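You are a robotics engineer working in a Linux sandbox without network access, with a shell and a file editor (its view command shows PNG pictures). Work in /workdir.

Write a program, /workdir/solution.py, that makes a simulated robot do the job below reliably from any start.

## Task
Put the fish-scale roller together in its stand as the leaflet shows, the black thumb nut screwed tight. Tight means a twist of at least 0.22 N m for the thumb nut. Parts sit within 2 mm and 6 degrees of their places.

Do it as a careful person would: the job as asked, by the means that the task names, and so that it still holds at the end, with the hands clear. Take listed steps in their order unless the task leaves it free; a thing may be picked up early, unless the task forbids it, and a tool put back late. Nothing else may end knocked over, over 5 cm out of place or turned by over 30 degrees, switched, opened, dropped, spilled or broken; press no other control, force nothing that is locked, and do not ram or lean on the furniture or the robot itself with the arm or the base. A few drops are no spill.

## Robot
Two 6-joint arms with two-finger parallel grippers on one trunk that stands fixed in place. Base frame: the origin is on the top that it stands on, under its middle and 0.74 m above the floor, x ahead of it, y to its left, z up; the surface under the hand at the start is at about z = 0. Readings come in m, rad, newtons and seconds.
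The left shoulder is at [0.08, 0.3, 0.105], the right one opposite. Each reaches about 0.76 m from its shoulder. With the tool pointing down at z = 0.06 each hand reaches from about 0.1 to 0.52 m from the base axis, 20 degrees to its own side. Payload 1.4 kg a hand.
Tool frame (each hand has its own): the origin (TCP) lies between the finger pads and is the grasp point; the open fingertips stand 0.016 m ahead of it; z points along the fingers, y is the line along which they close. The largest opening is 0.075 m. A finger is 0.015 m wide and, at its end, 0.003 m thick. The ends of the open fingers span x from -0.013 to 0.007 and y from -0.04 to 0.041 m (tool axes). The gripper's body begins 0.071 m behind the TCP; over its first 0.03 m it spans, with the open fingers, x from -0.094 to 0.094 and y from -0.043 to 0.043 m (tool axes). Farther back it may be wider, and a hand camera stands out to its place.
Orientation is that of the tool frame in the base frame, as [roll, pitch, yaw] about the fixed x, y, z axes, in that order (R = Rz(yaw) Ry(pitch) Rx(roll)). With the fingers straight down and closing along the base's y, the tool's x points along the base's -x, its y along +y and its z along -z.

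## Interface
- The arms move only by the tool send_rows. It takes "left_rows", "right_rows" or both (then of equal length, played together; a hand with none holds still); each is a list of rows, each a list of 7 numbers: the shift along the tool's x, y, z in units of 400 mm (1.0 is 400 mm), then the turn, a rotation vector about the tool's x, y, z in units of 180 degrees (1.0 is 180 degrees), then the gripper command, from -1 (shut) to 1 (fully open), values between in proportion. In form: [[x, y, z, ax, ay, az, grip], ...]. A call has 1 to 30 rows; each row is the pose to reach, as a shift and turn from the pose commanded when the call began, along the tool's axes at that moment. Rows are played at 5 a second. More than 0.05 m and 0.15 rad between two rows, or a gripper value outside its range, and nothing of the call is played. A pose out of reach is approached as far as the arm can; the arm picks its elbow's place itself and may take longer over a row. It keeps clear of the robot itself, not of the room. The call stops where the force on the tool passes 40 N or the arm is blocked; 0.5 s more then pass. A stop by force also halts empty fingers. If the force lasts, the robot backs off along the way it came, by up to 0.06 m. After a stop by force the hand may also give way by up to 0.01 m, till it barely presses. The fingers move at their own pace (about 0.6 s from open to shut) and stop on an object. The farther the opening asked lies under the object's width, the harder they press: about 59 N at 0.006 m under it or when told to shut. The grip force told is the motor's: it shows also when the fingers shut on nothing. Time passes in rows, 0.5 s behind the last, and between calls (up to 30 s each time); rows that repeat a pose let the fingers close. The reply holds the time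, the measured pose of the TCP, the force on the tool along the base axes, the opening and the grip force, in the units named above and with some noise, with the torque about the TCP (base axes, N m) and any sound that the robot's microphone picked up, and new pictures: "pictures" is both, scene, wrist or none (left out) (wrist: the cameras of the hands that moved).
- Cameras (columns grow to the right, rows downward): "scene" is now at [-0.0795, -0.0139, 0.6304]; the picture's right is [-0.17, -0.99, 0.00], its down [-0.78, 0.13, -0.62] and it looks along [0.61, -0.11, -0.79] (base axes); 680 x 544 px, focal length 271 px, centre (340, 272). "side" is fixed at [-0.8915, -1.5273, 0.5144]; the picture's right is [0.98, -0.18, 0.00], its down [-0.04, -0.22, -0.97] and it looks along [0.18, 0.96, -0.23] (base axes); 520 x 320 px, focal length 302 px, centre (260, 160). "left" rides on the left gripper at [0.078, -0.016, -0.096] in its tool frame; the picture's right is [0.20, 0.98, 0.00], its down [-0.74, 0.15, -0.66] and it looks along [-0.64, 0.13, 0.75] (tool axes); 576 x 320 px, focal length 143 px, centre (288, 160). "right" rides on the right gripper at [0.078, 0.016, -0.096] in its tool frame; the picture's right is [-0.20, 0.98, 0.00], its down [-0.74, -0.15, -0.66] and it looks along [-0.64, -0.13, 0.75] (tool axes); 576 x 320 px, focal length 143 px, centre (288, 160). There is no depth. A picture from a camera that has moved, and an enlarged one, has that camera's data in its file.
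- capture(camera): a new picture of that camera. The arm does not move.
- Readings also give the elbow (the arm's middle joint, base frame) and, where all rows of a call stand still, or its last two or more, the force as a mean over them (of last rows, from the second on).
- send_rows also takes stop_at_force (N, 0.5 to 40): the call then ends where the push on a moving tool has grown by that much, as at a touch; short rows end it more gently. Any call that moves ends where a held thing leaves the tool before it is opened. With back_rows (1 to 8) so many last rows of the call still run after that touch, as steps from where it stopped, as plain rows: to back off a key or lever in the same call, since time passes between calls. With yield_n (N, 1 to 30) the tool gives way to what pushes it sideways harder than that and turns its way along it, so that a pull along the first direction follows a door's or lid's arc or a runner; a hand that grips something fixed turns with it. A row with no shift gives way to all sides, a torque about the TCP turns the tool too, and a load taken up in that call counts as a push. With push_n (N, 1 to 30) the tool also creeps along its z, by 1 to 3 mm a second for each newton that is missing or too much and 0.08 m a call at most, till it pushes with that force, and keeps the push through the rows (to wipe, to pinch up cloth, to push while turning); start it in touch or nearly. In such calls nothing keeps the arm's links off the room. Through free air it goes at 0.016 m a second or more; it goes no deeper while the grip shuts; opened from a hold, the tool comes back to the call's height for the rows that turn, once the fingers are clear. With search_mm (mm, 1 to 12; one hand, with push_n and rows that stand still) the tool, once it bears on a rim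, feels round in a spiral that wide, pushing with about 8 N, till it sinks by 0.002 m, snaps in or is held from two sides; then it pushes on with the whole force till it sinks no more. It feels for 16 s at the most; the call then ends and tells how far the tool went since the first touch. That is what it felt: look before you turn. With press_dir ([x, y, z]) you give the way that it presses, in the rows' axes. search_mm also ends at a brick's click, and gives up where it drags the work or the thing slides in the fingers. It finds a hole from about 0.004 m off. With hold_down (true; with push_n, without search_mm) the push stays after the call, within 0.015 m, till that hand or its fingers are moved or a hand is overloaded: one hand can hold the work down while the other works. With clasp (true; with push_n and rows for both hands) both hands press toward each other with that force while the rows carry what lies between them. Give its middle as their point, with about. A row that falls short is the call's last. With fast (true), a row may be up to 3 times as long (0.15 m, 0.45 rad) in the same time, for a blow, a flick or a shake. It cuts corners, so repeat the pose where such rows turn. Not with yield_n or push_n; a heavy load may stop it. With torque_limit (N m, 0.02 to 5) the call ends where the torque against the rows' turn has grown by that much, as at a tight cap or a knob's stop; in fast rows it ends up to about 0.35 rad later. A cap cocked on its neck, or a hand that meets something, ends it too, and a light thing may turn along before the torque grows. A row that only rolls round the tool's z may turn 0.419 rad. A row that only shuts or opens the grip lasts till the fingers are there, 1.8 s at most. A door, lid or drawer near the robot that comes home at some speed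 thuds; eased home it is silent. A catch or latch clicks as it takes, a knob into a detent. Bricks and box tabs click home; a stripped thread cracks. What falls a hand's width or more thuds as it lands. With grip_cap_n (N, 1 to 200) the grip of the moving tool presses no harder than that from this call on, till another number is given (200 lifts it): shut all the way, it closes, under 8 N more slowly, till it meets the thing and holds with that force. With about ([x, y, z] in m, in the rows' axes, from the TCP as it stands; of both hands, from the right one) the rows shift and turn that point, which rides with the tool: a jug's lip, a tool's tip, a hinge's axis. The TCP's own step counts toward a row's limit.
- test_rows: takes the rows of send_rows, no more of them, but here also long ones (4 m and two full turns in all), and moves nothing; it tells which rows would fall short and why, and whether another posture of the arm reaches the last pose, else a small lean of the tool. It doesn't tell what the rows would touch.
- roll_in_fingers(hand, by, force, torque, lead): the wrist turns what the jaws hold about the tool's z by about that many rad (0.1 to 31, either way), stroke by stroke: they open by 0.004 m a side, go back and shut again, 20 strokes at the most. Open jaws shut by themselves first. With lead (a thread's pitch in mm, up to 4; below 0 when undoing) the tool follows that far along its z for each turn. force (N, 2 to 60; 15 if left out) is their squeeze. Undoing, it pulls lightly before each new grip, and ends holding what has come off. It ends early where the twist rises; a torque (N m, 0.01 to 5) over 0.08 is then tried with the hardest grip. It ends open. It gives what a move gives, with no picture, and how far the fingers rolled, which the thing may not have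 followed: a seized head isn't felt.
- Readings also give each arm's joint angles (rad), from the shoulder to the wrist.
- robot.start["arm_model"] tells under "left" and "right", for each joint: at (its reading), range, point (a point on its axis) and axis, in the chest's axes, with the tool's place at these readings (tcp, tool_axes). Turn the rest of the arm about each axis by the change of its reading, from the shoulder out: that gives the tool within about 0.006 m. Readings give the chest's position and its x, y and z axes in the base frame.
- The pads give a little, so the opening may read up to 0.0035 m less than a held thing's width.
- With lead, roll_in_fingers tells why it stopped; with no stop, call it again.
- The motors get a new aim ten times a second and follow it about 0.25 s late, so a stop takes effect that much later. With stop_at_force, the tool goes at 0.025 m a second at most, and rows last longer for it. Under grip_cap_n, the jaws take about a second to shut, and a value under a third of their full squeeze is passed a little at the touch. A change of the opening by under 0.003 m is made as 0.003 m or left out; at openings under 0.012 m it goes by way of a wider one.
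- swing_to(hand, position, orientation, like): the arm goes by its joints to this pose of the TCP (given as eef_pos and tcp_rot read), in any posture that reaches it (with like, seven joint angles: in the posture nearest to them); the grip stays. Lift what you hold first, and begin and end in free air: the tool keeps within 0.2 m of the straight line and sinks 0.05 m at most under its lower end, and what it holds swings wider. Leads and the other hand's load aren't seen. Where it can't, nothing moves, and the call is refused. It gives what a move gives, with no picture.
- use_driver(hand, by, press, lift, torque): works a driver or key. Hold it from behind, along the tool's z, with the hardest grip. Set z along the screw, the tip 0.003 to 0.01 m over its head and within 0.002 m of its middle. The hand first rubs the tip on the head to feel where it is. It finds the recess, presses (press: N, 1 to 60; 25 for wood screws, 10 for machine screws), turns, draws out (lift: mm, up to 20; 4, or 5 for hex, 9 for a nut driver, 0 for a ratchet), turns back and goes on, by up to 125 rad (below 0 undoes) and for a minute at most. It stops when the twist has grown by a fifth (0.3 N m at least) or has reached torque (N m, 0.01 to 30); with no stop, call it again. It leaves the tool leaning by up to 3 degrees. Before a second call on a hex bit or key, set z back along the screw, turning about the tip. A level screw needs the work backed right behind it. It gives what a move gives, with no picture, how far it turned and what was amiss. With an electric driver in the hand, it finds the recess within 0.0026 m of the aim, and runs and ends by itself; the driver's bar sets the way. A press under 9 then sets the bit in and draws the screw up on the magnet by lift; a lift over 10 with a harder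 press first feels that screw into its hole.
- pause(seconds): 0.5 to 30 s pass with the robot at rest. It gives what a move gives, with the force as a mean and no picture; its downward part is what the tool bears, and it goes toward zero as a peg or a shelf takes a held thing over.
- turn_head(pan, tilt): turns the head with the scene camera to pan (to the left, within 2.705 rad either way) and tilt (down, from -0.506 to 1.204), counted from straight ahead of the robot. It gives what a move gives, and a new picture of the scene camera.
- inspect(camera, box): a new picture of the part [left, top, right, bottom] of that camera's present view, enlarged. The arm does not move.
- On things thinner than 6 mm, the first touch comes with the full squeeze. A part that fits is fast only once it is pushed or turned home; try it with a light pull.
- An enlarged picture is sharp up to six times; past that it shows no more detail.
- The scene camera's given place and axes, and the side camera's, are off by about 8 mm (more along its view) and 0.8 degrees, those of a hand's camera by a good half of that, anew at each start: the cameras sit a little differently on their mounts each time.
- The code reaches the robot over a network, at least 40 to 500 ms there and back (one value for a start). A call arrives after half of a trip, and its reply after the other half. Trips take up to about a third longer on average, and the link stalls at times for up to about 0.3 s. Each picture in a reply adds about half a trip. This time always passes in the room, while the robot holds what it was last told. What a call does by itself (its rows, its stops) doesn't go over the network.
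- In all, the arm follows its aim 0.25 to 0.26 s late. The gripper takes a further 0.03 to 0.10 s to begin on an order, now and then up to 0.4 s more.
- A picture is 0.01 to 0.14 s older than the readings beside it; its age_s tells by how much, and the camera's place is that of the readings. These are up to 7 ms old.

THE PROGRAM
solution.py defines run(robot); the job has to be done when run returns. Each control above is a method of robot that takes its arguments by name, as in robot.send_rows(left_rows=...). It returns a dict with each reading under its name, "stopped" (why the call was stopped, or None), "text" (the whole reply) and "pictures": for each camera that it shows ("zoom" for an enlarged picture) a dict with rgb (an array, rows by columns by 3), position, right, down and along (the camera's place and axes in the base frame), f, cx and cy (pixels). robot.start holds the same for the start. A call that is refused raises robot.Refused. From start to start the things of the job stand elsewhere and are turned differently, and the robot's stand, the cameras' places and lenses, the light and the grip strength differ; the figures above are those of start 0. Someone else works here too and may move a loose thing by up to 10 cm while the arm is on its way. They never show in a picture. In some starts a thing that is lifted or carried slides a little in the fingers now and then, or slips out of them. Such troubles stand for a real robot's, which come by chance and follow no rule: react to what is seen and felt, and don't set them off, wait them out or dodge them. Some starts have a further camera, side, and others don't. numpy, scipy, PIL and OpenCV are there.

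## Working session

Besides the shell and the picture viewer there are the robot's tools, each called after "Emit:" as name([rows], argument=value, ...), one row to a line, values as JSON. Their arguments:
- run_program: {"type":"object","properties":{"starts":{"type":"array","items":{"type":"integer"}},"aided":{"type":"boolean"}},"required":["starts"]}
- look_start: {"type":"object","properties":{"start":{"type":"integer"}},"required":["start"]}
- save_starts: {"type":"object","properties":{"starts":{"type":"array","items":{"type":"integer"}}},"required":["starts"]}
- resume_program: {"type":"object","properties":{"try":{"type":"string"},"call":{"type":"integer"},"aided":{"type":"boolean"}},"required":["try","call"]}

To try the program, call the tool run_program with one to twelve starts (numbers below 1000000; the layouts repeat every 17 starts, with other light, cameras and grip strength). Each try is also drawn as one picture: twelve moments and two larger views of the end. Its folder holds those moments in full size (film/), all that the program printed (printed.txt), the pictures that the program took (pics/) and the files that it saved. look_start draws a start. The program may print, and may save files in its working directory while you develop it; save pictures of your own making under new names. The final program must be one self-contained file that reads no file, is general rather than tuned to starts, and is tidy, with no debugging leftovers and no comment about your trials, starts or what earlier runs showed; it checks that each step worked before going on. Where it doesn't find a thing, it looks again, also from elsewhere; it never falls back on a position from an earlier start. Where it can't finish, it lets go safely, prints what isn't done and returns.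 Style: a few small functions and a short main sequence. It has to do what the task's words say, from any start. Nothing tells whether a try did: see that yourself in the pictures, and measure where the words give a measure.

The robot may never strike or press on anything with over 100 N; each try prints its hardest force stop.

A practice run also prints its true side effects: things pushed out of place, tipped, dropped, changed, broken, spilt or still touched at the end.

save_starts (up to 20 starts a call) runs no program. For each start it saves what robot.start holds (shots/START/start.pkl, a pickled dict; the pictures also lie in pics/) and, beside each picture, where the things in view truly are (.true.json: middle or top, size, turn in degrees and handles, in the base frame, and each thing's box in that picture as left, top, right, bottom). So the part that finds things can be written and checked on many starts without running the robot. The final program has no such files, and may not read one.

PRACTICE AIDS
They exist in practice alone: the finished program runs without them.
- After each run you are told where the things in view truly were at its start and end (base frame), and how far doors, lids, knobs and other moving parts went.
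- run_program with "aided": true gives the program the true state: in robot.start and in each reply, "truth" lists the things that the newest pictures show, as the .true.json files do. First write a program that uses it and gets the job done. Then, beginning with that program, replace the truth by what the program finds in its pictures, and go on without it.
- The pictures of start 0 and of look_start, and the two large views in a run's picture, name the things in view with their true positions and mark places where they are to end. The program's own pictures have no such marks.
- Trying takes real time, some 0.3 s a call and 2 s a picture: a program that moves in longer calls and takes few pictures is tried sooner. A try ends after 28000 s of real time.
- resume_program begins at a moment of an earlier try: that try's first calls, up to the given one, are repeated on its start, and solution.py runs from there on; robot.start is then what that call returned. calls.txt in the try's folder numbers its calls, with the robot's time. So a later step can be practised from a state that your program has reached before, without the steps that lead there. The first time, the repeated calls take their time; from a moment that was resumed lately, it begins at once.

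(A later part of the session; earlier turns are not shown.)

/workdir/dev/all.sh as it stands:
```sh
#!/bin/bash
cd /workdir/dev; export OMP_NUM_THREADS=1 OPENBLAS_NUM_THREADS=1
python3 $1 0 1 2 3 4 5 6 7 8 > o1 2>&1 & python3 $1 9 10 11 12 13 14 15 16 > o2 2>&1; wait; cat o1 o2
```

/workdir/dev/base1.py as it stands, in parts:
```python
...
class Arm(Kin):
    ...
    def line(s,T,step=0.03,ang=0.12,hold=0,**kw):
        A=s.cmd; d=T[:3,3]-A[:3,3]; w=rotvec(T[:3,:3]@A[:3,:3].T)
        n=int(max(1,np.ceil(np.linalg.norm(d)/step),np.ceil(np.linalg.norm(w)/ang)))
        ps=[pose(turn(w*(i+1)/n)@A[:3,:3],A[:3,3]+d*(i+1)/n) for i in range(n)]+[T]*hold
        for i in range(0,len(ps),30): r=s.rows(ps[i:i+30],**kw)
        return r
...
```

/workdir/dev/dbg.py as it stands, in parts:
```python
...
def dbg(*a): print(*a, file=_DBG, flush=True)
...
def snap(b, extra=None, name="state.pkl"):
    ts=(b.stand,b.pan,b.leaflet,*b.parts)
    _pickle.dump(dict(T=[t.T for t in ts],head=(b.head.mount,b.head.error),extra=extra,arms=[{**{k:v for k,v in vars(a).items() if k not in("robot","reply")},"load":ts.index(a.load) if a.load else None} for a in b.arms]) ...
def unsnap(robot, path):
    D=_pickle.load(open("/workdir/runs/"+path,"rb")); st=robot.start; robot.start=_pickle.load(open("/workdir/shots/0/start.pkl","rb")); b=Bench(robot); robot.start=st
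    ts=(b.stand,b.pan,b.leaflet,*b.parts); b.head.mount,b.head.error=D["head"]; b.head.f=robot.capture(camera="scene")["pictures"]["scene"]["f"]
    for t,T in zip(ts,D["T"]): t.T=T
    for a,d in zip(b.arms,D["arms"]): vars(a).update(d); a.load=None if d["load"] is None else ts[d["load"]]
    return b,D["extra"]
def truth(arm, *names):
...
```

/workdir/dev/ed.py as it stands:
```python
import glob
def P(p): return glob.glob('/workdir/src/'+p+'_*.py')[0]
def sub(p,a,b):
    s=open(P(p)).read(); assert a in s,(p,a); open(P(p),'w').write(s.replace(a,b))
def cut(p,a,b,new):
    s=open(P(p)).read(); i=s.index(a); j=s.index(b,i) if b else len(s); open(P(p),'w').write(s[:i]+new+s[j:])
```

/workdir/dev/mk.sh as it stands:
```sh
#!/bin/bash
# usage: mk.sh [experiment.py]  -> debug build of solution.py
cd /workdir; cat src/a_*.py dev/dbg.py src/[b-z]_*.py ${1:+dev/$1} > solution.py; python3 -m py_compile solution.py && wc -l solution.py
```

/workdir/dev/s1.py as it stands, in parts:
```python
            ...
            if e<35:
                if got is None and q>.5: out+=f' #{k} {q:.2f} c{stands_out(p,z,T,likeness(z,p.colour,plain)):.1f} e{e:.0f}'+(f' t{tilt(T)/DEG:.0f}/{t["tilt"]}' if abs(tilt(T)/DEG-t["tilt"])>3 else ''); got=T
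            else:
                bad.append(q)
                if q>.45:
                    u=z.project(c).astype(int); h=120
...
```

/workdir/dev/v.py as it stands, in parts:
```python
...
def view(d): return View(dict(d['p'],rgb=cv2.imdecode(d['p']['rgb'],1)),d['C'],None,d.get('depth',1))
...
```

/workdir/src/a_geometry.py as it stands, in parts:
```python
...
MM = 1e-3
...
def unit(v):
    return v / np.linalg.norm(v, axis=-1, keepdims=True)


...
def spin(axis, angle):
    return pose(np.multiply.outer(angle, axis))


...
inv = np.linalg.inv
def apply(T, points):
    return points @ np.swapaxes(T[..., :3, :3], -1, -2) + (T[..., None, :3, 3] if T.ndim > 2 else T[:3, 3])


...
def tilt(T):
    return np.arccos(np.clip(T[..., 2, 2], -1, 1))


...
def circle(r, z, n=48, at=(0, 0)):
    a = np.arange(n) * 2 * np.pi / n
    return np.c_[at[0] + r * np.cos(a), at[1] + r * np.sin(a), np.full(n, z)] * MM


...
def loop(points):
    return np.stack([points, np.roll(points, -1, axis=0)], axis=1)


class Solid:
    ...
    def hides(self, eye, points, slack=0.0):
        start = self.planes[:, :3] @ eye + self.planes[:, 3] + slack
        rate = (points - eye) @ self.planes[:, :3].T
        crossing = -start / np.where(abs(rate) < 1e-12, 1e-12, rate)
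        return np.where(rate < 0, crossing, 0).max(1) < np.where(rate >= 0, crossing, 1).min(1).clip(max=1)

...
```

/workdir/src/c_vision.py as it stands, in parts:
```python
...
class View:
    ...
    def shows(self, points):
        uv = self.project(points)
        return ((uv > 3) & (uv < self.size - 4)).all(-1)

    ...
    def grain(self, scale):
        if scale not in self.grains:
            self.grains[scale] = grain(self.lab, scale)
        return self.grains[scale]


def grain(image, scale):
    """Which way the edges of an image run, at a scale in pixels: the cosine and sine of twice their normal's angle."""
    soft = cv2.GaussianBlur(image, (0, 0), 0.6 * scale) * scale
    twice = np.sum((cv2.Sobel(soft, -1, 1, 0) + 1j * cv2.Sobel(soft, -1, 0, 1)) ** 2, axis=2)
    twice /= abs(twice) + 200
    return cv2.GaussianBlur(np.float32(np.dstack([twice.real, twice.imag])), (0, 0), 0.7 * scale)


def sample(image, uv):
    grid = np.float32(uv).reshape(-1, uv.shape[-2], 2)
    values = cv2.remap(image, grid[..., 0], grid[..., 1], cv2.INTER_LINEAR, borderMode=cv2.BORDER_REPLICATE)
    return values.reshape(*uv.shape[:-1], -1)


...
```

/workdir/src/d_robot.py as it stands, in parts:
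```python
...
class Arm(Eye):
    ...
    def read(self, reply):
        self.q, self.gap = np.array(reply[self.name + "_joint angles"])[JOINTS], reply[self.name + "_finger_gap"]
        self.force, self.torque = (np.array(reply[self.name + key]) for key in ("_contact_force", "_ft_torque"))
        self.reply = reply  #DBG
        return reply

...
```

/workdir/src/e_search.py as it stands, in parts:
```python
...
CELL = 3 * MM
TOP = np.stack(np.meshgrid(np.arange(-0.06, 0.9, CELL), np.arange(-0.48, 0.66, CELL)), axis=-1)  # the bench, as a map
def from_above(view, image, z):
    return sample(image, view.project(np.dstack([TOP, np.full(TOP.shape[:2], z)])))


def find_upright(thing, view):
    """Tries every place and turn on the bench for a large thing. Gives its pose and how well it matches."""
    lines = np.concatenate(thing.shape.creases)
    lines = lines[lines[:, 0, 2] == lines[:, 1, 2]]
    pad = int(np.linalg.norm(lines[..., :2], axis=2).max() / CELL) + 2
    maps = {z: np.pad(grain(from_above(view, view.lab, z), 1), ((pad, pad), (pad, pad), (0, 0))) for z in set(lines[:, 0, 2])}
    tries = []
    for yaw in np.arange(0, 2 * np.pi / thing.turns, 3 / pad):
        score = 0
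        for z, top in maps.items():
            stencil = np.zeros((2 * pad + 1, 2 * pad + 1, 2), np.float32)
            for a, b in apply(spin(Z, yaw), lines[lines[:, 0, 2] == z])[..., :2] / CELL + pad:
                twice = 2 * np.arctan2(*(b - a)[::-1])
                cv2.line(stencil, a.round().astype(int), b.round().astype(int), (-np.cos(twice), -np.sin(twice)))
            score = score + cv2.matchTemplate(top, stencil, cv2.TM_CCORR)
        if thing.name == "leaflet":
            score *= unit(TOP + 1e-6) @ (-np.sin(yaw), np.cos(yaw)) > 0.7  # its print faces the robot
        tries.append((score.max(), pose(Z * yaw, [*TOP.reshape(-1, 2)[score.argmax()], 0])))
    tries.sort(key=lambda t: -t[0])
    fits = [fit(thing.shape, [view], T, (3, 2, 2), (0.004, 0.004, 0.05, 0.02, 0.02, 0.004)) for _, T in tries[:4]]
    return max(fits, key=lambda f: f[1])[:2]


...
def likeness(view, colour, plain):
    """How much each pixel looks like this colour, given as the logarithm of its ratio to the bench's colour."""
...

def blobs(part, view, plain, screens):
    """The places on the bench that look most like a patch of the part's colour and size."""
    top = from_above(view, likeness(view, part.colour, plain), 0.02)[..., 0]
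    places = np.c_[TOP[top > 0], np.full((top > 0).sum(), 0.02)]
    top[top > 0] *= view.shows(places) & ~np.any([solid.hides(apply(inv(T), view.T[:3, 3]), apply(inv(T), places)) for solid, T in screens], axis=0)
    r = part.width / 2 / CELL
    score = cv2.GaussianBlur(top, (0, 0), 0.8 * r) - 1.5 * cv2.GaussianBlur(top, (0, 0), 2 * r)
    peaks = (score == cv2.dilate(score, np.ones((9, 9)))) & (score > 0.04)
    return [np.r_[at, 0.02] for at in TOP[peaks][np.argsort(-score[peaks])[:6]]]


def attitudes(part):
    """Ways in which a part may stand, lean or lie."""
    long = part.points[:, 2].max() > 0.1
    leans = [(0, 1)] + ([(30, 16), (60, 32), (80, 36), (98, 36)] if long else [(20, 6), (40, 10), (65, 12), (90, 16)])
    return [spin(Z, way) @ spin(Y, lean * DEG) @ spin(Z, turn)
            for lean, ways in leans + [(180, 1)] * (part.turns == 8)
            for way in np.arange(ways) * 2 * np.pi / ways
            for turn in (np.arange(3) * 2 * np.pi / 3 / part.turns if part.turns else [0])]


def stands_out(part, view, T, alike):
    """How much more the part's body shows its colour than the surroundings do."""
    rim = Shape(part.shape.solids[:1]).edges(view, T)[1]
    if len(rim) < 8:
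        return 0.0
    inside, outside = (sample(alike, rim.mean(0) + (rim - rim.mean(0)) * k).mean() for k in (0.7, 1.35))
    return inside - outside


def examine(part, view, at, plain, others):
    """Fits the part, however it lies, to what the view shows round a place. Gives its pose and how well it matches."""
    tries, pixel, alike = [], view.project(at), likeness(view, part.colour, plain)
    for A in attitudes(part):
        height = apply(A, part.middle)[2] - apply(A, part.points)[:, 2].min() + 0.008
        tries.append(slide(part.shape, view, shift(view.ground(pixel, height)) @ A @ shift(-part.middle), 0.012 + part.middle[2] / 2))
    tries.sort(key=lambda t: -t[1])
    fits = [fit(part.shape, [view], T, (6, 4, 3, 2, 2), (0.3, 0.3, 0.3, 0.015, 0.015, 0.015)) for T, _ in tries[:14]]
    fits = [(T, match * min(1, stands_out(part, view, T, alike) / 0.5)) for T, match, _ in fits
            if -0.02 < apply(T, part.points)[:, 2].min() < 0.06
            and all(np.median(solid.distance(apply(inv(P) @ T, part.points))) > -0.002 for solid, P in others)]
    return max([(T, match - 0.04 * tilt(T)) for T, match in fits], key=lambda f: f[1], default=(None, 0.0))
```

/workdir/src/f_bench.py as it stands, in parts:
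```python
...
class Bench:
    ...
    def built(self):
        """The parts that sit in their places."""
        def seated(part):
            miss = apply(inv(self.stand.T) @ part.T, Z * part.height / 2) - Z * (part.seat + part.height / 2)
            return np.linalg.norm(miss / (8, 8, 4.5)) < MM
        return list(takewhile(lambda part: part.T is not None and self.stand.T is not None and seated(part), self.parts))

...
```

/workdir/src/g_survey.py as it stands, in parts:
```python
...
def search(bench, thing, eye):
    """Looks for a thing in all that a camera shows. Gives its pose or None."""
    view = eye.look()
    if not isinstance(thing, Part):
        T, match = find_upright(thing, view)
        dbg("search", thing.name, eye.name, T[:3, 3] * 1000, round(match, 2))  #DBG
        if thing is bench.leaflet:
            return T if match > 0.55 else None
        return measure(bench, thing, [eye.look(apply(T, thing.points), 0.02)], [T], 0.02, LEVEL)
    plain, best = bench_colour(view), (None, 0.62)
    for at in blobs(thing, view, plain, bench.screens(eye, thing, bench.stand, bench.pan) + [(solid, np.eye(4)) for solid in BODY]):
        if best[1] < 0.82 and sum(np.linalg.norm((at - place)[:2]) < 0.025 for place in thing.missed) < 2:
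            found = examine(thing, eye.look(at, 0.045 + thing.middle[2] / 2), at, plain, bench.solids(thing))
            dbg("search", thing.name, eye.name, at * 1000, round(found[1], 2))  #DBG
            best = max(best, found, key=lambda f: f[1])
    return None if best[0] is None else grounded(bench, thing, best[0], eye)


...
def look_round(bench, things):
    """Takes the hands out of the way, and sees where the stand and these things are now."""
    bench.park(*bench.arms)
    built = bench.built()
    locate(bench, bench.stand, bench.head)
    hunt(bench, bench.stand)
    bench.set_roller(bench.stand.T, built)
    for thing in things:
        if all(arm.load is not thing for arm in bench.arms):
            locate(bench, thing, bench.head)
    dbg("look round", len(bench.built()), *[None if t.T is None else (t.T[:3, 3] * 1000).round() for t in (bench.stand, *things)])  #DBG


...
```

View /workdir/pics/a.png

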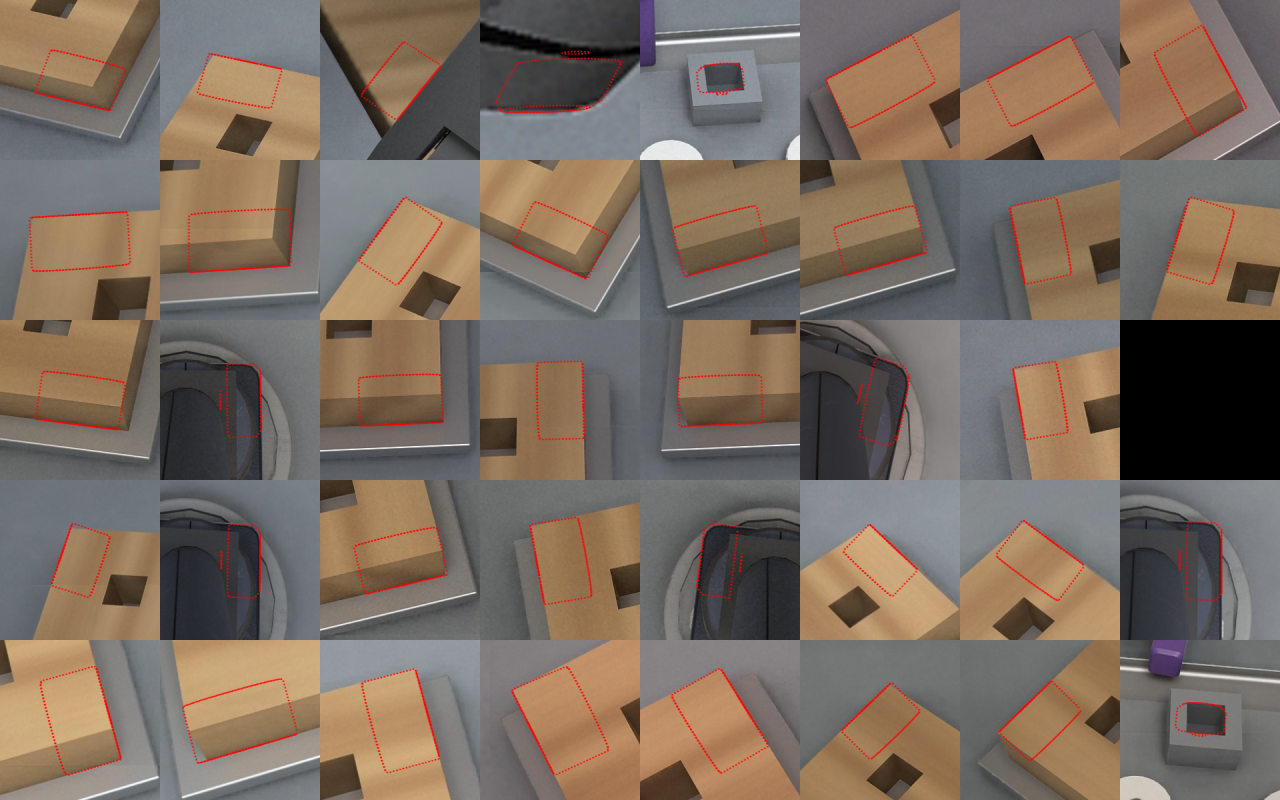

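```bash
cd /workdir/dev; python3 - <<'EOF'
from ed import *
cut('e','def find_upright','        if thing.name == "leaflet"','''def line_match(top, lines):
    """How well a map's grain runs along these lines, when they are laid at each of its cells."""
    pad = int(abs(lines[..., :2]).max() / CELL) + 2
    stencil = np.zeros((2 * pad + 1, 2 * pad + 1, 2), np.float32)
    for a, b in lines[..., :2] / CELL + pad:
        twice = 2 * np.arctan2(*(b - a)[::-1])
        cv2.line(stencil, a.round().astype(int), b.round().astype(int), (-np.cos(twice), -np.sin(twice)))
    return cv2.matchTemplate(np.pad(top, ((pad, pad), (pad, pad), (0, 0))), stencil, cv2.TM_CCORR)


def find_upright(thing, view):
    """Tries every place and turn on the bench for a large thing. Gives its pose and how well it matches."""
    lines = np.concatenate(thing.shape.creases)
    lines = lines[lines[:, 0, 2] == lines[:, 1, 2]]
    maps, tries = {z: grain(from_above(view, view.lab, z), 1) for z in set(lines[:, 0, 2])}, []
    for yaw in np.arange(0, 2 * np.pi / thing.turns, 2.8 * CELL / np.linalg.norm(lines[..., :2], axis=2).max()):
        score = sum(line_match(top, apply(spin(Z, yaw), lines[lines[:, 0, 2] == z])) for z, top in maps.items())
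''')
cut('e','def blobs','def attitudes','''def blobs(part, view, plain, screens):
    """The places on the bench that look most like a patch of the part's colour and size, then those that look as round."""
    r = part.width / 2
    patch = from_above(view, likeness(view, part.colour, plain), 0.02)[..., 0]
    roundness = line_match(grain(from_above(view, view.lab, 0.02), 1), loop(circle(0.9 * r / MM, 0, 16)))
    seen = (patch > 0) | (roundness > 0.4 * roundness.max())
    places = np.c_[TOP[seen], np.full(seen.sum(), 0.02)]
    seen[seen] = view.shows(places) & ~np.any([solid.hides(apply(inv(T), view.T[:3, 3]), apply(inv(T), places)) for solid, T in screens], axis=0)
    patch = cv2.GaussianBlur(patch * seen, (0, 0), 0.8 * r / CELL) - 1.5 * cv2.GaussianBlur(patch * seen, (0, 0), 2 * r / CELL)
    for score in (patch, roundness * seen):
        peaks = (score == cv2.dilate(score, np.ones((9, 9)))) & (score > 0.04)
        yield from (np.r_[at, 0.02] for at in TOP[peaks][np.argsort(-score[peaks])[:6]])


''')
sub('e','''    inside, outside = (sample(alike, rim.mean(0) + (rim - rim.mean(0)) * k).mean() for k in (0.7, 1.35))
    return inside - outside''','''    *inside, outside = (sample(alike, rim.mean(0) + (rim - rim.mean(0)) * k).mean() for k in (0.7, 0.92, 1.35))
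    return max(inside) - outside''')
sub('e','''    return max([(T, match - 0.04 * tilt(T)) for T, match in fits], key=lambda f: f[1], default=(None, 0.0))''','''    return max([(T, match - doubt(part, view, T)) for T, match in fits], key=lambda f: f[1], default=(None, 0.0))''')
sub('e','''def examine(''','''def doubt(part, view, T):
    """What to take off a match: few parts lie on their side, and a ring seen edge-on looks like any corner."""
    facing = T[:3, 2] @ unit((T - view.T)[:3, 3])
    return 0.04 * tilt(T) + 0.17 * (abs(facing) < 0.3 and part.turns != 4)


def examine(''')
sub('g','(None, 0.62)','(None, 0.48)')
sub('g','best[1] < 0.82 and','best[1] < (0.82 if thing.turns == 4 else 0.68) and')
s=open('s1.py').read().replace("if got is None and q>.5","if got is None and q>.45").replace("if q>.45:","if q>.4:"); open('s1.py','w').write(s)
EOF
./all.sh s1.py | sed 's/ c1.0//g' | cut -d'|' -f2-
```

```text
 .90 e7 | .86 e3 | .74 e2 t5/0 | .71 e9 t6/0 | .54 e13 t30/33 | .88 e5 | #2 .63 c.7 e4
 .80 c.9 e9 | .90 e3 | .74 e2 t4/0 | .75 e5 X.40 | .77 e3 | .91 e4 | .80 c.8 e5 X.44
 .73 e6 X.35 | .84 e2 | .71 e3 t4/0 | .54 e9 | .65 e4 t4/0 | .89 e3 | .93 e4
 .75 e8 | .88 e4 | .78 e1 t4/0 | .81 e5 | .72 e2 | .90 e3 | .89 e4
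 .75 e5 | .88 e3 | .70 e4 t4/0 | .71 e2 X.36 | .67 e6 t4/0 | .86 e3 X.58 | .59 c.7 e4
 .81 e6 | .90 e5 | .75 e3 t4/0 | .68 e3 X.35 | .69 e3 t4/0 | .89 e6 | .73 c.7 e3
 .74 e6 | .90 e2 | .72 e3 t5/0 | .64 e3 X.39 | .69 e12 | .88 e2 | #2 .62 c.8 e5
 .77 c.9 e8 | .89 e7 | .73 e1 t5/0 | .75 e2 | .66 e6 t4/0 | .87 e4 | .78 c.7 e2
 .85 e1 | .91 e4 | .72 e2 t4/0 | .69 e2 | .74 e4 | .85 e2 | .94 e5
 .81 e5 | .88 e5 | .74 e2 t5/0 | .77 e4 | .71 e4 t4/0 | .86 e7 | .66 c.9 e4
 .72 e5 | .89 e5 | .72 e2 t5/0 | .76 e2 X.35 | .64 e5 t4/0 | .88 e5 | .90 e4
 .76 e9 | .87 e3 | .73 e1 t5/0 | .61 e8 t4/0 | .81 e1 | .77 c.8 e5 | .69 c.9 e3
 .83 e9 | .85 e2 | .76 e1 t4/0 | .74 e2 | .76 e3 t4/0 | .88 e1 | .95 e2
 .85 e8 | .88 e5 | .69 e4 t4/0 | .71 e2 | .70 e3 t4/0 | .86 e3 | .80 e3
 .64 e13 | .82 e2 | .70 e2 t5/0 | .73 e2 X.37 | .71 e2 | .81 e1 | .70 e4
 .74 e10 | .89 e2 | .75 e3 t4/0 | .85 e5 X.35 | .63 e4 t3/0 | .89 e3 | .96 e6
 .65 e7 | .89 e2 | .71 e4 t5/0 | .64 e6 | .72 e3 t4/0 | .89 e5 | #8 .96 c.9 e4
```

```bash
cd /workdir/dev; python3 - <<'EOF'
from ed import *
sub('g','''    dbg("look round", len(bench.built()),''','''    t = max(a.reply["t"] for a in bench.arms); snap(bench, None, f"state{t:.0f}.pkl")  #DBG
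    dbg("look round", t, len(bench.built()),''')
s=open('dbg.py').read()
s=s.replace("dict(T=[t.T for t in ts],","dict(T=[t.T for t in ts],seat=b.parts[-1].seat,").replace('    for t,T in zip(ts,D["T"]): t.T=T\n','    for t,T in zip(ts,D["T"]): t.T=T\n    b.parts[-1].seat=D.get("seat",.172)\n')
open('dbg.py','w').write(s)
EOF
./mk.sh; cat > sum.py <<'EOF'
import sys,glob,re
for d in sorted(glob.glob(f'/workdir/runs/{sys.argv[1]}*'),key=lambda d:int(d.split('start')[1])):
    s=int(d.split('start')[1]); out=f'{s}({s%17})'; L=open(d+'/dbg.txt').read().split('\n'); n=0; tw=[]; z=[]
    for l in L:
        w=l.split()
        if l.startswith('calibrated'): out+=f' cal{float(w[1]):.0f}/{w[2]}'
        if l.startswith('look round'): out+=f' |{w[3]}'
        if l.startswith('plan'): m=re.search(r'(left|right) (\S+) pick \S+ band (\d) lean (\S+).*tilt \S+ (.?)',l); out+=f' {m[1][0].upper()}{m[4]}:{m[2][:-1]}'+('>' if m[5] else '')
        if l.startswith('TROUBLE'): out+=' !'+l[8:60]+'!'
        if l.startswith('REFUSED'): out+=' ref'
        if l.startswith('strokes'): out+=' '+' '.join(w[1:])[:40]
        if l.startswith('  stroke'): n+=1; z.append(float(l.split(']')[0].split()[-1])); idle=w[2]
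        if l.startswith('   twist'): tw.append(w[2])
    if n: out+=f' n{n} z{z[0]:.1f}-{z[-1]:.1f} idle{idle} tw{tw[-1]}'
    print(out.replace('|0 |0','|0'))
EOF
```

```text
1401 solution.py
```

Emit:
run_program(starts=[17,18,19,20,22,24,25,26,28,30,32,33])

```text
start 17: the program ran to its end; ended at 827 s after 615 calls; force stops 0; side effects: none; picture: runs/031_start17/film.png
truly, at the start (base frame, m): roller stand middle [0.311, 0.22, 0.023], turned -114.0 degrees; roller handle middle [0.484, -0.083, 0.086], turned -97.0 degrees; stitch disc middle [0.35, -0.19, 0.022], turned -95.0 degrees; narrow spacer middle [0.295, -0.08, 0.023], turned -95.0 degrees; scale drum middle [0.207, -0.1, 0.021], turned 101.0 degrees; wide spacer middle [0.173, -0.02, 0.016], turned -167.0 degrees; stitch disc middle [0.36, -0.085, 0.022], turned -95.0 degrees; thumb nut middle [0.216, -0.232, 0.019], turned 117.0 degrees; roller pan middle [0.334, -0.143, 0.016], turned -95.0 degrees; leaflet middle [0.651, 0.102, 0.133], turned -83.0 degrees; sprinkles jar middle [0.301, -0.608, 0.035], turned -93.0 degrees
truly, at the end (base frame, m): roller stand middle [0.311, 0.22, 0.023], turned -114.0 degrees; roller handle middle [0.311, 0.22, 0.094], turned -27.0 degrees; stitch disc middle [0.311, 0.22, 0.161], turned -74.0 degrees; narrow spacer middle [0.311, 0.22, 0.11], turned -23.0 degrees; scale drum middle [0.311, 0.22, 0.128], turned 81.0 degrees; wide spacer middle [0.311, 0.22, 0.149], turned -14.0 degrees; stitch disc middle [0.311, 0.221, 0.101], turned 16.0 degrees; thumb nut middle [0.311, 0.22, 0.182], turned 124.0 degrees; sprinkles jar middle [0.301, -0.608, 0.035], turned -93.0 degrees; roller pan middle [0.335, -0.142, 0.016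], turned -95.0 degrees
Not done, as no clear way:

start 18: the program ran to its end; ended at 424 s after 254 calls; force stops 0; side effects: roller handle is still touched; picture: runs/031_start18/film.png
truly, at the start (base frame, m): roller stand middle [0.148, 0.059, 0.023], turned -76.0 degrees; roller handle middle [0.504, -0.048, 0.086], turned 19.0 degrees; stitch disc middle [0.439, -0.174, 0.022], turned -59.0 degrees; narrow spacer middle [0.33, -0.117, 0.023], turned -59.0 degrees; scale drum middle [0.184, -0.141, 0.013], turned 140.0 degrees; wide spacer middle [0.307, -0.328, 0.016], turned 132.0 degrees; stitch disc middle [0.386, -0.084, 0.022], turned -59.0 degrees; thumb nut middle [0.244, -0.327, 0.01], turned 10.0 degrees; leaflet middle [0.475, 0.32, 0.133], turned -59.0 degrees; roller pan middle [0.399, -0.146, 0.016], turned -59.0 degrees; sprinkles jar middle [0.568, -0.604, 0.035], turned -64.0 degrees; pond cake middle [0.348, 0.185, -0.221], turned -59.0 degrees; garnish pan middle [0.512, -0.09, -0.247], turned -59.0 degrees
truly, at the end (base frame, m): roller stand middle [0.147, 0.059, 0.023], turned -76.0 degrees; roller handle middle [0.15, 0.04, 0.175], turned -58.0 degrees; stitch disc middle [0.439, -0.174, 0.022], turned -59.0 degrees; narrow spacer middle [0.33, -0.117, 0.023], turned -59.0 degrees; scale drum middle [0.184, -0.141, 0.013], turned 140.0 degrees; wide spacer middle [0.307, -0.328, 0.016], turned 132.0 degrees; stitch disc middle [0.386, -0.084, 0.022], turned -59.0 degrees; thumb nut middle [0.244, -0.327, 0.01], turned 10.0 degrees; roller pan middle [0.399, -0.145, 0.016], turned -59.0 degrees; leaflet middle [0.475, 0.32, 0.133], turned -59.0 degrees; sprinkles jar middle [0.568, -0.604, 0.035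], turned -64.0 degrees
Not done, as there is no place to lay the handle down: handle, lower stitch disc, narrow spacer, scale drum, wide spacer, upper stitch disc, thumb nut

start 19: the program ran to its end; ended at 1270 s after 937 calls; force stops 0; side effects: none; picture: runs/031_start19/film.png
truly, at the start (base frame, m): roller stand middle [0.223, 0.208, 0.023], turned 0.0 degrees; roller handle middle [0.542, -0.137, 0.017], turned 1.0 degrees; stitch disc middle [0.348, -0.202, 0.022], turned -89.0 degrees; narrow spacer middle [0.282, -0.098, 0.023], turned -89.0 degrees; scale drum middle [0.148, -0.214, 0.02], turned -71.0 degrees; wide spacer middle [0.133, -0.146, 0.008], turned 171.0 degrees; stitch disc middle [0.347, -0.097, 0.022], turned -89.0 degrees; thumb nut middle [0.114, -0.074, 0.01], turned 81.0 degrees; roller pan middle [0.327, -0.157, 0.016], turned -89.0 degrees; leaflet middle [0.621, 0.152, 0.133], turned -87.0 degrees; sprinkles jar middle [0.243, -0.638, 0.035], turned -94.0 degrees
truly, at the end (base frame, m): roller stand middle [0.223, 0.208, 0.023], turned 0.0 degrees; roller handle middle [0.164, 0.088, 0.016], turned 74.0 degrees; stitch disc middle [0.348, -0.202, 0.022], turned -89.0 degrees; narrow spacer middle [0.282, -0.098, 0.023], turned -89.0 degrees; scale drum middle [0.148, -0.214, 0.02], turned -71.0 degrees; wide spacer middle [0.133, -0.146, 0.008], turned 171.0 degrees; stitch disc middle [0.347, -0.097, 0.022], turned -89.0 degrees; thumb nut middle [0.114, -0.074, 0.01], turned 81.0 degrees; sprinkles jar middle [0.243, -0.638, 0.035], turned -94.0 degrees; roller pan middle [0.327, -0.157, 0.016], turned -89.0 degrees
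Not done, as the handle does not go in: handle, lower stitch disc, narrow spacer, scale drum, wide spacer, upper stitch disc, thumb nut

start 20: the program ran to its end; ended at 915 s after 651 calls; force stops 0; side effects: none; picture: runs/031_start20/film.png
truly, at the start (base frame, m): roller stand middle [0.221, 0.172, 0.023], turned -23.0 degrees; roller handle middle [0.566, 0.039, 0.016], turned 13.0 degrees; stitch disc middle [0.388, -0.12, 0.022], turned -77.0 degrees; narrow spacer middle [0.301, -0.032, 0.023], turned -77.0 degrees; scale drum middle [0.24, -0.245, 0.02], turned -5.0 degrees; wide spacer middle [0.293, -0.2, 0.02], turned 100.0 degrees; stitch disc middle [0.364, -0.017, 0.022], turned -77.0 degrees; thumb nut middle [0.131, -0.034, 0.01], turned -49.0 degrees; leaflet middle [0.58, 0.273, 0.133], turned -79.0 degrees; roller pan middle [0.358, -0.08, 0.016], turned -77.0 degrees; sprinkles jar middle [0.379, -0.568, 0.035], turned -82.0 degrees
truly, at the end (base frame, m): roller stand middle [0.221, 0.172, 0.023], turned -23.0 degrees; roller handle middle [0.221, 0.172, 0.094], turned -115.0 degrees; stitch disc middle [0.221, 0.172, 0.101], turned -122.0 degrees; narrow spacer middle [0.221, 0.172, 0.11], turned -103.0 degrees; scale drum middle [0.221, 0.171, 0.128], turned 149.0 degrees; wide spacer middle [0.221, 0.171, 0.149], turned 67.0 degrees; stitch disc middle [0.221, 0.171, 0.161], turned -44.0 degrees; thumb nut middle [0.221, 0.172, 0.182], turned 2.0 degrees; sprinkles jar middle [0.379, -0.568, 0.035], turned -82.0 degrees
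Not done, as no clear way:

start 22: the program ran to its end; ended at 1210 s after 829 calls; force stops 0; side effects: none; picture: runs/031_start22/film.png
truly, at the start (base frame, m): roller stand middle [0.219, 0.135, 0.023], turned -97.0 degrees; roller handle middle [0.421, -0.1, 0.09], turned -124.0 degrees; stitch disc middle [0.346, -0.235, 0.022], turned -96.0 degrees; narrow spacer middle [0.292, -0.124, 0.023], turned -96.0 degrees; scale drum middle [0.141, -0.068, 0.013], turned -143.0 degrees; wide spacer middle [0.128, -0.166, 0.008], turned -53.0 degrees; stitch disc middle [0.357, -0.13, 0.022], turned -96.0 degrees; thumb nut middle [0.187, -0.187, 0.019], turned 56.0 degrees; roller pan middle [0.331, -0.188, 0.016], turned -96.0 degrees; leaflet middle [0.654, 0.135, 0.133], turned -102.0 degrees; sprinkles jar middle [0.19, -0.656, 0.035], turned -101.0 degrees
truly, at the end (base frame, m): roller stand middle [0.226, 0.084, 0.023], turned -99.0 degrees; roller handle middle [0.226, 0.084, 0.094], turned -102.0 degrees; stitch disc middle [0.226, 0.084, 0.101], turned -111.0 degrees; narrow spacer middle [0.226, 0.084, 0.11], turned -114.0 degrees; scale drum middle [0.226, 0.084, 0.128], turned -165.0 degrees; wide spacer middle [0.226, 0.084, 0.149], turned 4.0 degrees; stitch disc middle [0.226, 0.085, 0.161], turned -86.0 degrees; thumb nut middle [0.226, 0.084, 0.182], turned 17.0 degrees; sprinkles jar middle [0.19, -0.656, 0.035], turned -101.0 degrees; roller pan middle [0.33, -0.188, 0.016], turned -96.0 degrees
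Not done, as no clear way:

start 24: the program ran to its end; ended at 1220 s after 763 calls; force stops 0; side effects: none; picture: runs/031_start24/film.png
truly, at the start (base frame, m): roller stand middle [0.223, 0.312, 0.023], turned -105.0 degrees; roller handle middle [0.553, -0.165, 0.016], turned -87.0 degrees; stitch disc middle [0.349, -0.136, 0.022], turned -90.0 degrees; narrow spacer middle [0.284, -0.031, 0.023], turned -90.0 degrees; scale drum middle [0.267, -0.14, 0.021], turned -111.0 degrees; wide spacer middle [0.129, -0.084, 0.008], turned -107.0 degrees; stitch disc middle [0.349, -0.031, 0.022], turned -90.0 degrees; thumb nut middle [0.272, -0.221, 0.014], turned 138.0 degrees; leaflet middle [0.607, 0.191, 0.133], turned -88.0 degrees; roller pan middle [0.329, -0.091, 0.016], turned -90.0 degrees; sprinkles jar middle [0.24, -0.571, 0.035], turned -95.0 degrees
truly, at the end (base frame, m): roller stand middle [0.223, 0.312, 0.023], turned -105.0 degrees; roller handle middle [0.223, 0.312, 0.094], turned -109.0 degrees; stitch disc middle [0.223, 0.312, 0.101], turned -107.0 degrees; narrow spacer middle [0.223, 0.312, 0.11], turned -34.0 degrees; scale drum middle [0.223, 0.312, 0.128], turned -86.0 degrees; wide spacer middle [0.223, 0.312, 0.149], turned 73.0 degrees; stitch disc middle [0.223, 0.312, 0.161], turned -49.0 degrees; thumb nut middle [0.223, 0.312, 0.182], turned -170.0 degrees; sprinkles jar middle [0.24, -0.571, 0.035], turned -95.0 degrees
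Not done, as no clear way:

start 25: the program ran to its end; ended at 982 s after 734 calls; force stops 0; side effects: none; picture: runs/031_start25/film.png
truly, at the start (base frame, m): roller stand middle [0.334, 0.237, 0.023], turned -152.0 degrees; roller handle middle [0.548, -0.076, 0.055], turned -99.0 degrees; stitch disc middle [0.365, -0.174, 0.022], turned -95.0 degrees; narrow spacer middle [0.309, -0.064, 0.023], turned -95.0 degrees; scale drum middle [0.189, -0.132, 0.027], turned 174.0 degrees; wide spacer middle [0.239, -0.223, 0.019], turned -151.0 degrees; stitch disc middle [0.374, -0.069, 0.022], turned -95.0 degrees; thumb nut middle [0.123, -0.094, 0.01], turned -64.0 degrees; roller pan middle [0.349, -0.127, 0.016], turned -95.0 degrees; sprinkles jar middle [0.194, -0.564, 0.035], turned -103.0 degrees; leaflet middle [0.685, 0.059, 0.133], turned -98.0 degrees
truly, at the end (base frame, m): roller stand middle [0.334, 0.237, 0.023], turned -152.0 degrees; roller handle middle [0.334, 0.237, 0.094], turned -65.0 degrees; stitch disc middle [0.334, 0.237, 0.161], turned -40.0 degrees; narrow spacer middle [0.334, 0.237, 0.11], turned -40.0 degrees; scale drum middle [0.334, 0.237, 0.128], turned -134.0 degrees; wide spacer middle [0.334, 0.237, 0.149], turned -167.0 degrees; stitch disc middle [0.334, 0.237, 0.101], turned 26.0 degrees; thumb nut middle [0.334, 0.237, 0.182], turned -1.0 degrees; sprinkles jar middle [0.194, -0.564, 0.035], turned -103.0 degrees; roller pan middle [0.35, -0.128, 0.016], turned -95.0 degrees
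Not done, as no clear way:

start 26: the program ran to its end; ended at 959 s after 747 calls; force stops 0; side effects: none; picture: runs/031_start26/film.png
truly, at the start (base frame, m): roller stand middle [0.332, 0.243, 0.023], turned 180.0 degrees; roller handle middle [0.449, -0.015, 0.086], turned 134.0 degrees; stitch disc middle [0.298, -0.121, 0.022], turned -104.0 degrees; narrow spacer middle [0.261, -0.003, 0.023], turned -104.0 degrees; scale drum middle [0.232, -0.067, 0.021], turned 50.0 degrees; wide spacer middle [0.151, -0.116, 0.016], turned 143.0 degrees; stitch disc middle [0.324, -0.019, 0.022], turned -104.0 degrees; thumb nut middle [0.219, -0.153, 0.019], turned 173.0 degrees; roller pan middle [0.29, -0.072, 0.016], turned -104.0 degrees; leaflet middle [0.658, 0.105, 0.133], turned -96.0 degrees; sprinkles jar middle [0.157, -0.563, 0.035], turned -105.0 degrees; garnish pan middle [0.452, -0.139, -0.247], turned -100.0 degrees; fin pan middle [0.566, 0.491, -0.226], turned -100.0 degrees
truly, at the end (base frame, m): roller stand middle [0.324, 0.192, 0.023], turned -180.0 degrees; roller handle middle [0.324, 0.192, 0.094], turned 176.0 degrees; stitch disc middle [0.324, 0.192, 0.101], turned -98.0 degrees; narrow spacer middle [0.324, 0.192, 0.11], turned -77.0 degrees; scale drum middle [0.324, 0.192, 0.128], turned 29.0 degrees; wide spacer middle [0.324, 0.192, 0.149], turned -102.0 degrees; stitch disc middle [0.324, 0.192, 0.161], turned -83.0 degrees; thumb nut middle [0.324, 0.192, 0.182], turned -160.0 degrees; sprinkles jar middle [0.157, -0.563, 0.035], turned -105.0 degrees
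Not done, as no clear way:

start 28: the program ran to its end; ended at 1236 s after 718 calls; force stops 0; side effects: none; picture: runs/031_start28/film.png
truly, at the start (base frame, m): roller stand middle [0.282, 0.282, 0.023], turned -125.0 degrees; roller handle middle [0.269, -0.155, 0.09], turned -101.0 degrees; stitch disc middle [0.333, -0.154, 0.022], turned -99.0 degrees; narrow spacer middle [0.285, -0.04, 0.023], turned -99.0 degrees; scale drum middle [0.143, -0.033, 0.013], turned 68.0 degrees; wide spacer middle [0.141, -0.202, 0.017], turned 143.0 degrees; stitch disc middle [0.349, -0.05, 0.022], turned -99.0 degrees; thumb nut middle [0.182, -0.116, 0.018], turned -3.0 degrees; roller pan middle [0.32, -0.106, 0.016], turned -99.0 degrees; leaflet middle [0.664, 0.11, 0.133], turned -98.0 degrees; sprinkles jar middle [0.155, -0.566, 0.035], turned -104.0 degrees
truly, at the end (base frame, m): roller stand middle [0.282, 0.282, 0.023], turned -125.0 degrees; roller handle middle [0.221, -0.319, 0.016], turned 60.0 degrees; stitch disc middle [0.333, -0.154, 0.022], turned -99.0 degrees; narrow spacer middle [0.285, -0.04, 0.023], turned -99.0 degrees; scale drum middle [0.143, -0.033, 0.013], turned 68.0 degrees; wide spacer middle [0.141, -0.202, 0.017], turned 143.0 degrees; stitch disc middle [0.349, -0.05, 0.022], turned -99.0 degrees; thumb nut middle [0.182, -0.116, 0.018], turned -3.0 degrees; sprinkles jar middle [0.155, -0.566, 0.035], turned -104.0 degrees
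Not done, as the handle does not go in: handle, lower stitch disc, narrow spacer, scale drum, wide spacer, upper stitch disc, thumb nut

start 30: the program ran to its end; ended at 1000 s after 659 calls; force stops 0; side effects: none; picture: runs/031_start30/film.png
truly, at the start (base frame, m): roller stand middle [0.237, 0.145, 0.023], turned 48.0 degrees; roller handle middle [0.46, -0.227, 0.09], turned 78.0 degrees; stitch disc middle [0.357, -0.218, 0.022], turned -89.0 degrees; narrow spacer middle [0.29, -0.114, 0.023], turned -89.0 degrees; scale drum middle [0.195, -0.067, 0.027], turned 140.0 degrees; wide spacer middle [0.15, -0.283, 0.008], turned 7.0 degrees; stitch disc middle [0.355, -0.113, 0.022], turned -89.0 degrees; thumb nut middle [0.123, -0.146, 0.01], turned -103.0 degrees; roller pan middle [0.336, -0.173, 0.016], turned -89.0 degrees; leaflet middle [0.609, 0.181, 0.133], turned -95.0 degrees; sprinkles jar middle [0.253, -0.655, 0.035], turned -94.0 degrees
truly, at the end (base frame, m): roller stand middle [0.237, 0.145, 0.023], turned 48.0 degrees; roller handle middle [0.237, 0.145, 0.094], turned 44.0 degrees; stitch disc middle [0.237, 0.145, 0.161], turned -80.0 degrees; narrow spacer middle [0.237, 0.145, 0.11], turned -155.0 degrees; scale drum middle [0.237, 0.145, 0.128], turned -106.0 degrees; wide spacer middle [0.237, 0.145, 0.149], turned 105.0 degrees; stitch disc middle [0.237, 0.145, 0.101], turned -2.0 degrees; thumb nut middle [0.237, 0.145, 0.182], turned -98.0 degrees; sprinkles jar middle [0.253, -0.655, 0.035], turned -94.0 degrees; roller pan middle [0.336, -0.173, 0.016], turned -89.0 degrees
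Not done, as no clear way:

start 32: the program ran to its end; ended at 965 s after 652 calls; force stops 0; side effects: none; picture: runs/031_start32/film.png
truly, at the start (base frame, m): roller stand middle [0.26, 0.172, 0.023], turned -64.0 degrees; roller handle middle [0.449, -0.144, 0.09], turned -18.0 degrees; stitch disc middle [0.352, -0.248, 0.022], turned -94.0 degrees; narrow spacer middle [0.294, -0.139, 0.023], turned -94.0 degrees; scale drum middle [0.181, -0.225, 0.026], turned -22.0 degrees; wide spacer middle [0.193, -0.325, 0.008], turned 55.0 degrees; stitch disc middle [0.358, -0.143, 0.022], turned -94.0 degrees; thumb nut middle [0.1, -0.123, 0.01], turned -147.0 degrees; roller pan middle [0.334, -0.201, 0.016], turned -94.0 degrees; leaflet middle [0.653, 0.084, 0.133], turned -92.0 degrees; garnish pan middle [0.459, -0.22, -0.247], turned -94.0 degrees; sprinkles jar middle [0.213, -0.675, 0.035], turned -99.0 degrees
truly, at the end (base frame, m): roller stand middle [0.26, 0.172, 0.023], turned -64.0 degrees; roller handle middle [0.26, 0.172, 0.094], turned 23.0 degrees; stitch disc middle [0.26, 0.172, 0.161], turned -104.0 degrees; narrow spacer middle [0.26, 0.172, 0.11], turned -85.0 degrees; scale drum middle [0.26, 0.172, 0.128], turned 7.0 degrees; wide spacer middle [0.26, 0.172, 0.149], turned 135.0 degrees; stitch disc middle [0.26, 0.172, 0.101], turned 14.0 degrees; thumb nut middle [0.26, 0.172, 0.182], turned -140.0 degrees; sprinkles jar middle [0.213, -0.675, 0.035], turned -99.0 degrees; roller pan middle [0.334, -0.201, 0.016], turned -94.0 degrees
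Not done, as no clear way:

start 33: the program ran to its end; ended at 1072 s after 812 calls; force stops 0; side effects: none; picture: runs/031_start33/film.png
truly, at the start (base frame, m): roller stand middle [0.241, 0.12, 0.023], turned 55.0 degrees; roller handle middle [0.503, -0.119, 0.016], turned -4.0 degrees; stitch disc middle [0.297, -0.183, 0.022], turned -94.0 degrees; narrow spacer middle [0.239, -0.074, 0.023], turned -94.0 degrees; scale drum middle [0.078, -0.106, 0.013], turned 179.0 degrees; wide spacer middle [0.231, -0.13, 0.016], turned 113.0 degrees; stitch disc middle [0.304, -0.078, 0.022], turned -94.0 degrees; thumb nut middle [0.111, -0.037, 0.014], turned -30.0 degrees; roller pan middle [0.28, -0.137, 0.016], turned -94.0 degrees; leaflet middle [0.583, 0.113, 0.133], turned -93.0 degrees; sprinkles jar middle [0.157, -0.622, 0.035], turned -99.0 degrees
truly, at the end (base frame, m): roller stand middle [0.303, 0.107, 0.023], turned 58.0 degrees; roller handle middle [0.303, 0.107, 0.094], turned 55.0 degrees; stitch disc middle [0.303, 0.107, 0.161], turned -107.0 degrees; narrow spacer middle [0.303, 0.107, 0.11], turned -87.0 degrees; scale drum middle [0.303, 0.107, 0.128], turned -64.0 degrees; wide spacer middle [0.303, 0.107, 0.149], turned 140.0 degrees; stitch disc middle [0.303, 0.107, 0.101], turned -102.0 degrees; thumb nut middle [0.303, 0.107, 0.182], turned -166.0 degrees; sprinkles jar middle [0.157, -0.622, 0.035], turned -99.0 degrees; roller pan middle [0.279, -0.137, 0.016], turned -94.0 degrees
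Not done, as no clear way:
```

```bash
cd /workdir/dev; python3 sum.py 031
```

```text
17(0) |0 cal85/17 |0 L60:0.5 |1 L45:0.9 |2 L35:0.9 |3 L25:0.5 |4 L25:0.3 |5 L35:0.4 |6 L25:1.3 |7 left 29.000000000000004 [ 60. -60.] !no clear way! |7 left 29.000000000000004 [ 60. -60.] !no clear way! |7 left 29.000000000000004 [ 60. -60.] !no clear way! |7 left 29.000000000000004 [ 60. -60.] !no clear way! |7 left 29.000000000000004 [ 60. -60.] !no clear way! |7 left 29.000000000000004 [ 60. -60.] !no clear way! |7 left 29.000000000000004 [ 60. -60.] !no clear way!
18(1) |0 cal79/17 |0 L60:0.6 !stopped in row 13 (left hand): the held thing left t! |0 !the roller is not where it was! !there is no place to lay the handle down! |0 !the handle is not seen in the fingers! !there is no place to lay the handle down! |0 !the handle is not seen in the fingers! !there is no place to lay the handle down!
19(2) |0 cal46/17 |0 R120:2.0> |0 R70:0.5 R70:0.7 !the handle does not go in! |0 !the handle does not go in! |0 R70:0.6 !the handle does not go in! |0 !the handle does not go in! |0 R70:0.5 !the handle does not go in! |0 !the handle does not go in! |0 R70:0.5 R70:0.7 !the handle does not go in!
20(3) |0 cal35/17 |0 L130:5.0> |0 L60:0.7 |1 R45:0.9 |2 R35:1.0 |3 R40:0.3 |4 R40:0.9 |5 L25:0.4 |6 L20:0.6 |7 left 32.0 [ 48. -48.] !no clear way! |7 left 32.0 [ 48. -48.] !no clear way! |7 left 32.0 [ 48. -48.] !no clear way! |7 left 32.0 [ 48. -48.] !no clear way! |7 left 32.0 [ 48. -48.] !no clear way! |7 left 32.0 [ 48. -48.] !no clear way! |7 left 32.0 [ 48. -48.] !no clear way!
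22(5) |0 !the stand has moved! |0 cal82/17 |0 L60:0.5 |1 R45:0.9 |2 R35:0.9 |3 R25:0.5 !stopped in row 5 (right hand): the held thing left t! |3 L20:0.3 !no clear way! |3 L20:0.3 !no clear way! |3 L20:0.3 !no clear way! |3 L20:0.3 !no clear way! |3 L20:0.3 !no clear way! |3 L20:0.3 |4 L20:0.9 ref !the arm cannot go that way! |4 L30:1.2 ref !the arm cannot go that way! |4 R25:1.2 |5 L20:0.5 |6 L20:0.4 |7 left 23.0 [ 60. -60.] !no clear way! |7 left 23.0 [ 60. -60.] !no clear way! |7 left 23.0 [ 60. -60.] !no clear way! |7 left 23.0 [ 60. -60.] !no clear way! |7 left 23.0 [ 60. -60.] !no clear way! |7 left 23.0 [ 60. -60.] !no clear way! |7 left 23.0 [ 60. -60.] !no clear way!
24(7) |0 cal53/17 |0 R130:2.8> |0 R70:0.5 R60:1.3 |1 L40:1.5 |2 L20:1.1 |3 L25:0.6 |4 L25:0.9 |5 L25:0.5 |6 R70:3.8> !the thumb nut is not where it was! |6 R35:1.9> |6 L20:0.6 |7 left 32.0 [ 40. -40.] !no clear way! |7 left 32.0 [ 40. -40.] !no clear way! |7 left 32.0 [ 40. -40.] !no clear way! |7 left 32.0 [ 40. -40.] !no clear way! |7 left 32.0 [ 40. -40.] !no clear way! |7 left 32.0 [ 40. -40.] !no clear way! |7 left 32.0 [ 40. -40.] !no clear way!
25(8) |0 cal69/17 |0 R80:1.0 !the handle does not go in! |0 |1 L45:0.9 |2 L35:0.9 |3 L20:0.2 |4 R60:1.4 |5 L30:0.5 |6 L20:0.4 |7 left 29.000000000000004 [ 60. -60.] !no clear way! |7 left 29.000000000000004 [ 60. -60.] !no clear way! |7 left 29.000000000000004 [ 60. -60.] !no clear way! |7 left 29.000000000000004 [ 60. -60.] !no clear way! |7 left 29.000000000000004 [ 60. -60.] !no clear way! |7 left 29.000000000000004 [ 60. -60.] !no clear way! |7 left 29.000000000000004 [ 60. -60.] !no clear way!
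26(9) |0 !no clear way! |0 !the stand has moved! |0 cal64/15 |0 L60:0.6 |1 R45:0.8 |2 L30:0.8 !no clear way! |2 L30:0.8 |3 L20:0.3 |4 L20:1.0 |5 L20:0.3 |6 L20:0.3 |7 left 29.000000000000004 [ 60. -60.] !no clear way! |7 left 29.000000000000004 [ 60. -60.] !no clear way! |7 left 29.000000000000004 [ 60. -60.] !no clear way! |7 left 29.000000000000004 [ 60. -60.] !no clear way! |7 left 29.000000000000004 [ 60. -60.] !no clear way! |7 left 29.000000000000004 [ 60. -60.] !no clear way! |7 left 29.000000000000004 [ 60. -60.] !no clear way!
28(11) |0 cal88/17 |0 R70:0.5 !the handle does not go in! |0 !the handle does not go in! |0 R70:0.6 !the handle does not go in! |0 !the handle does not go in! |0 R70:0.6 !stopped in row 7 (right hand): the held thing left t! |0 R70:0.6 !stopped in row 13 (right hand): the held thing left ! |0 R70:0.7 !the handle does not go in!
30(13) |0 cal48/17 |0 R60:0.5 |1 L45:1.0 |2 R30:1.1 |3 L35:0.3 |4 R-30:10.4> ref !the arm cannot go that way! |4 L50:7.7 |5 R30:0.6 |6 L20:0.5 |7 left 29.000000000000004 [ 56. -52.] !no clear way! |7 left 29.000000000000004 [ 56. -52.] !no clear way! |7 left 29.000000000000004 [ 56. -52.] !no clear way! |7 left 29.000000000000004 [ 56. -52.] !no clear way! |7 left 29.000000000000004 [ 56. -52.] !no clear way! |7 left 29.000000000000004 [ 56. -52.] !no clear way! |7 left 29.000000000000004 [ 56. -52.] !no clear way!
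32(15) |0 cal139/17 |0 R60:0.6 |1 L45:0.9 |2 L20:1.3 |3 L35:0.4 L25:0.3 |4 R-35:3.7> |4 L25:1.0 |5 R40:0.6 |6 L20:0.5 !that is out of reach! |7 left 35.0 [ 56. -52.] !no clear way! |7 left 35.0 [ 56. -52.] !no clear way! |7 left 35.0 [ 56. -52.] !no clear way! |7 left 35.0 [ 56. -52.] !no clear way! |7 left 35.0 [ 56. -52.] !no clear way! |7 left 35.0 [ 56. -52.] !no clear way!
33(16) |0 !the stand has moved! |0 cal67/17 |0 R130:3.9> |0 L60:0.7 !the handle does not go in! |0 |1 L40:1.3 |2 L35:0.9 |3 L20:0.4 |4 L25:0.9 |5 L30:0.5 |6 R30:2.4 |7 left 32.0 [ 60. -60.] !no clear way! |7 left 32.0 [ 60. -60.] !no clear way! |7 left 32.0 [ 60. -60.] !no clear way! |7 left 32.0 [ 60. -60.] !no clear way! |7 left 32.0 [ 60. -60.] !no clear way! |7 left 32.0 [ 60. -60.] !no clear way! |7 left 32.0 [ 60. -60.] !no clear way!
```

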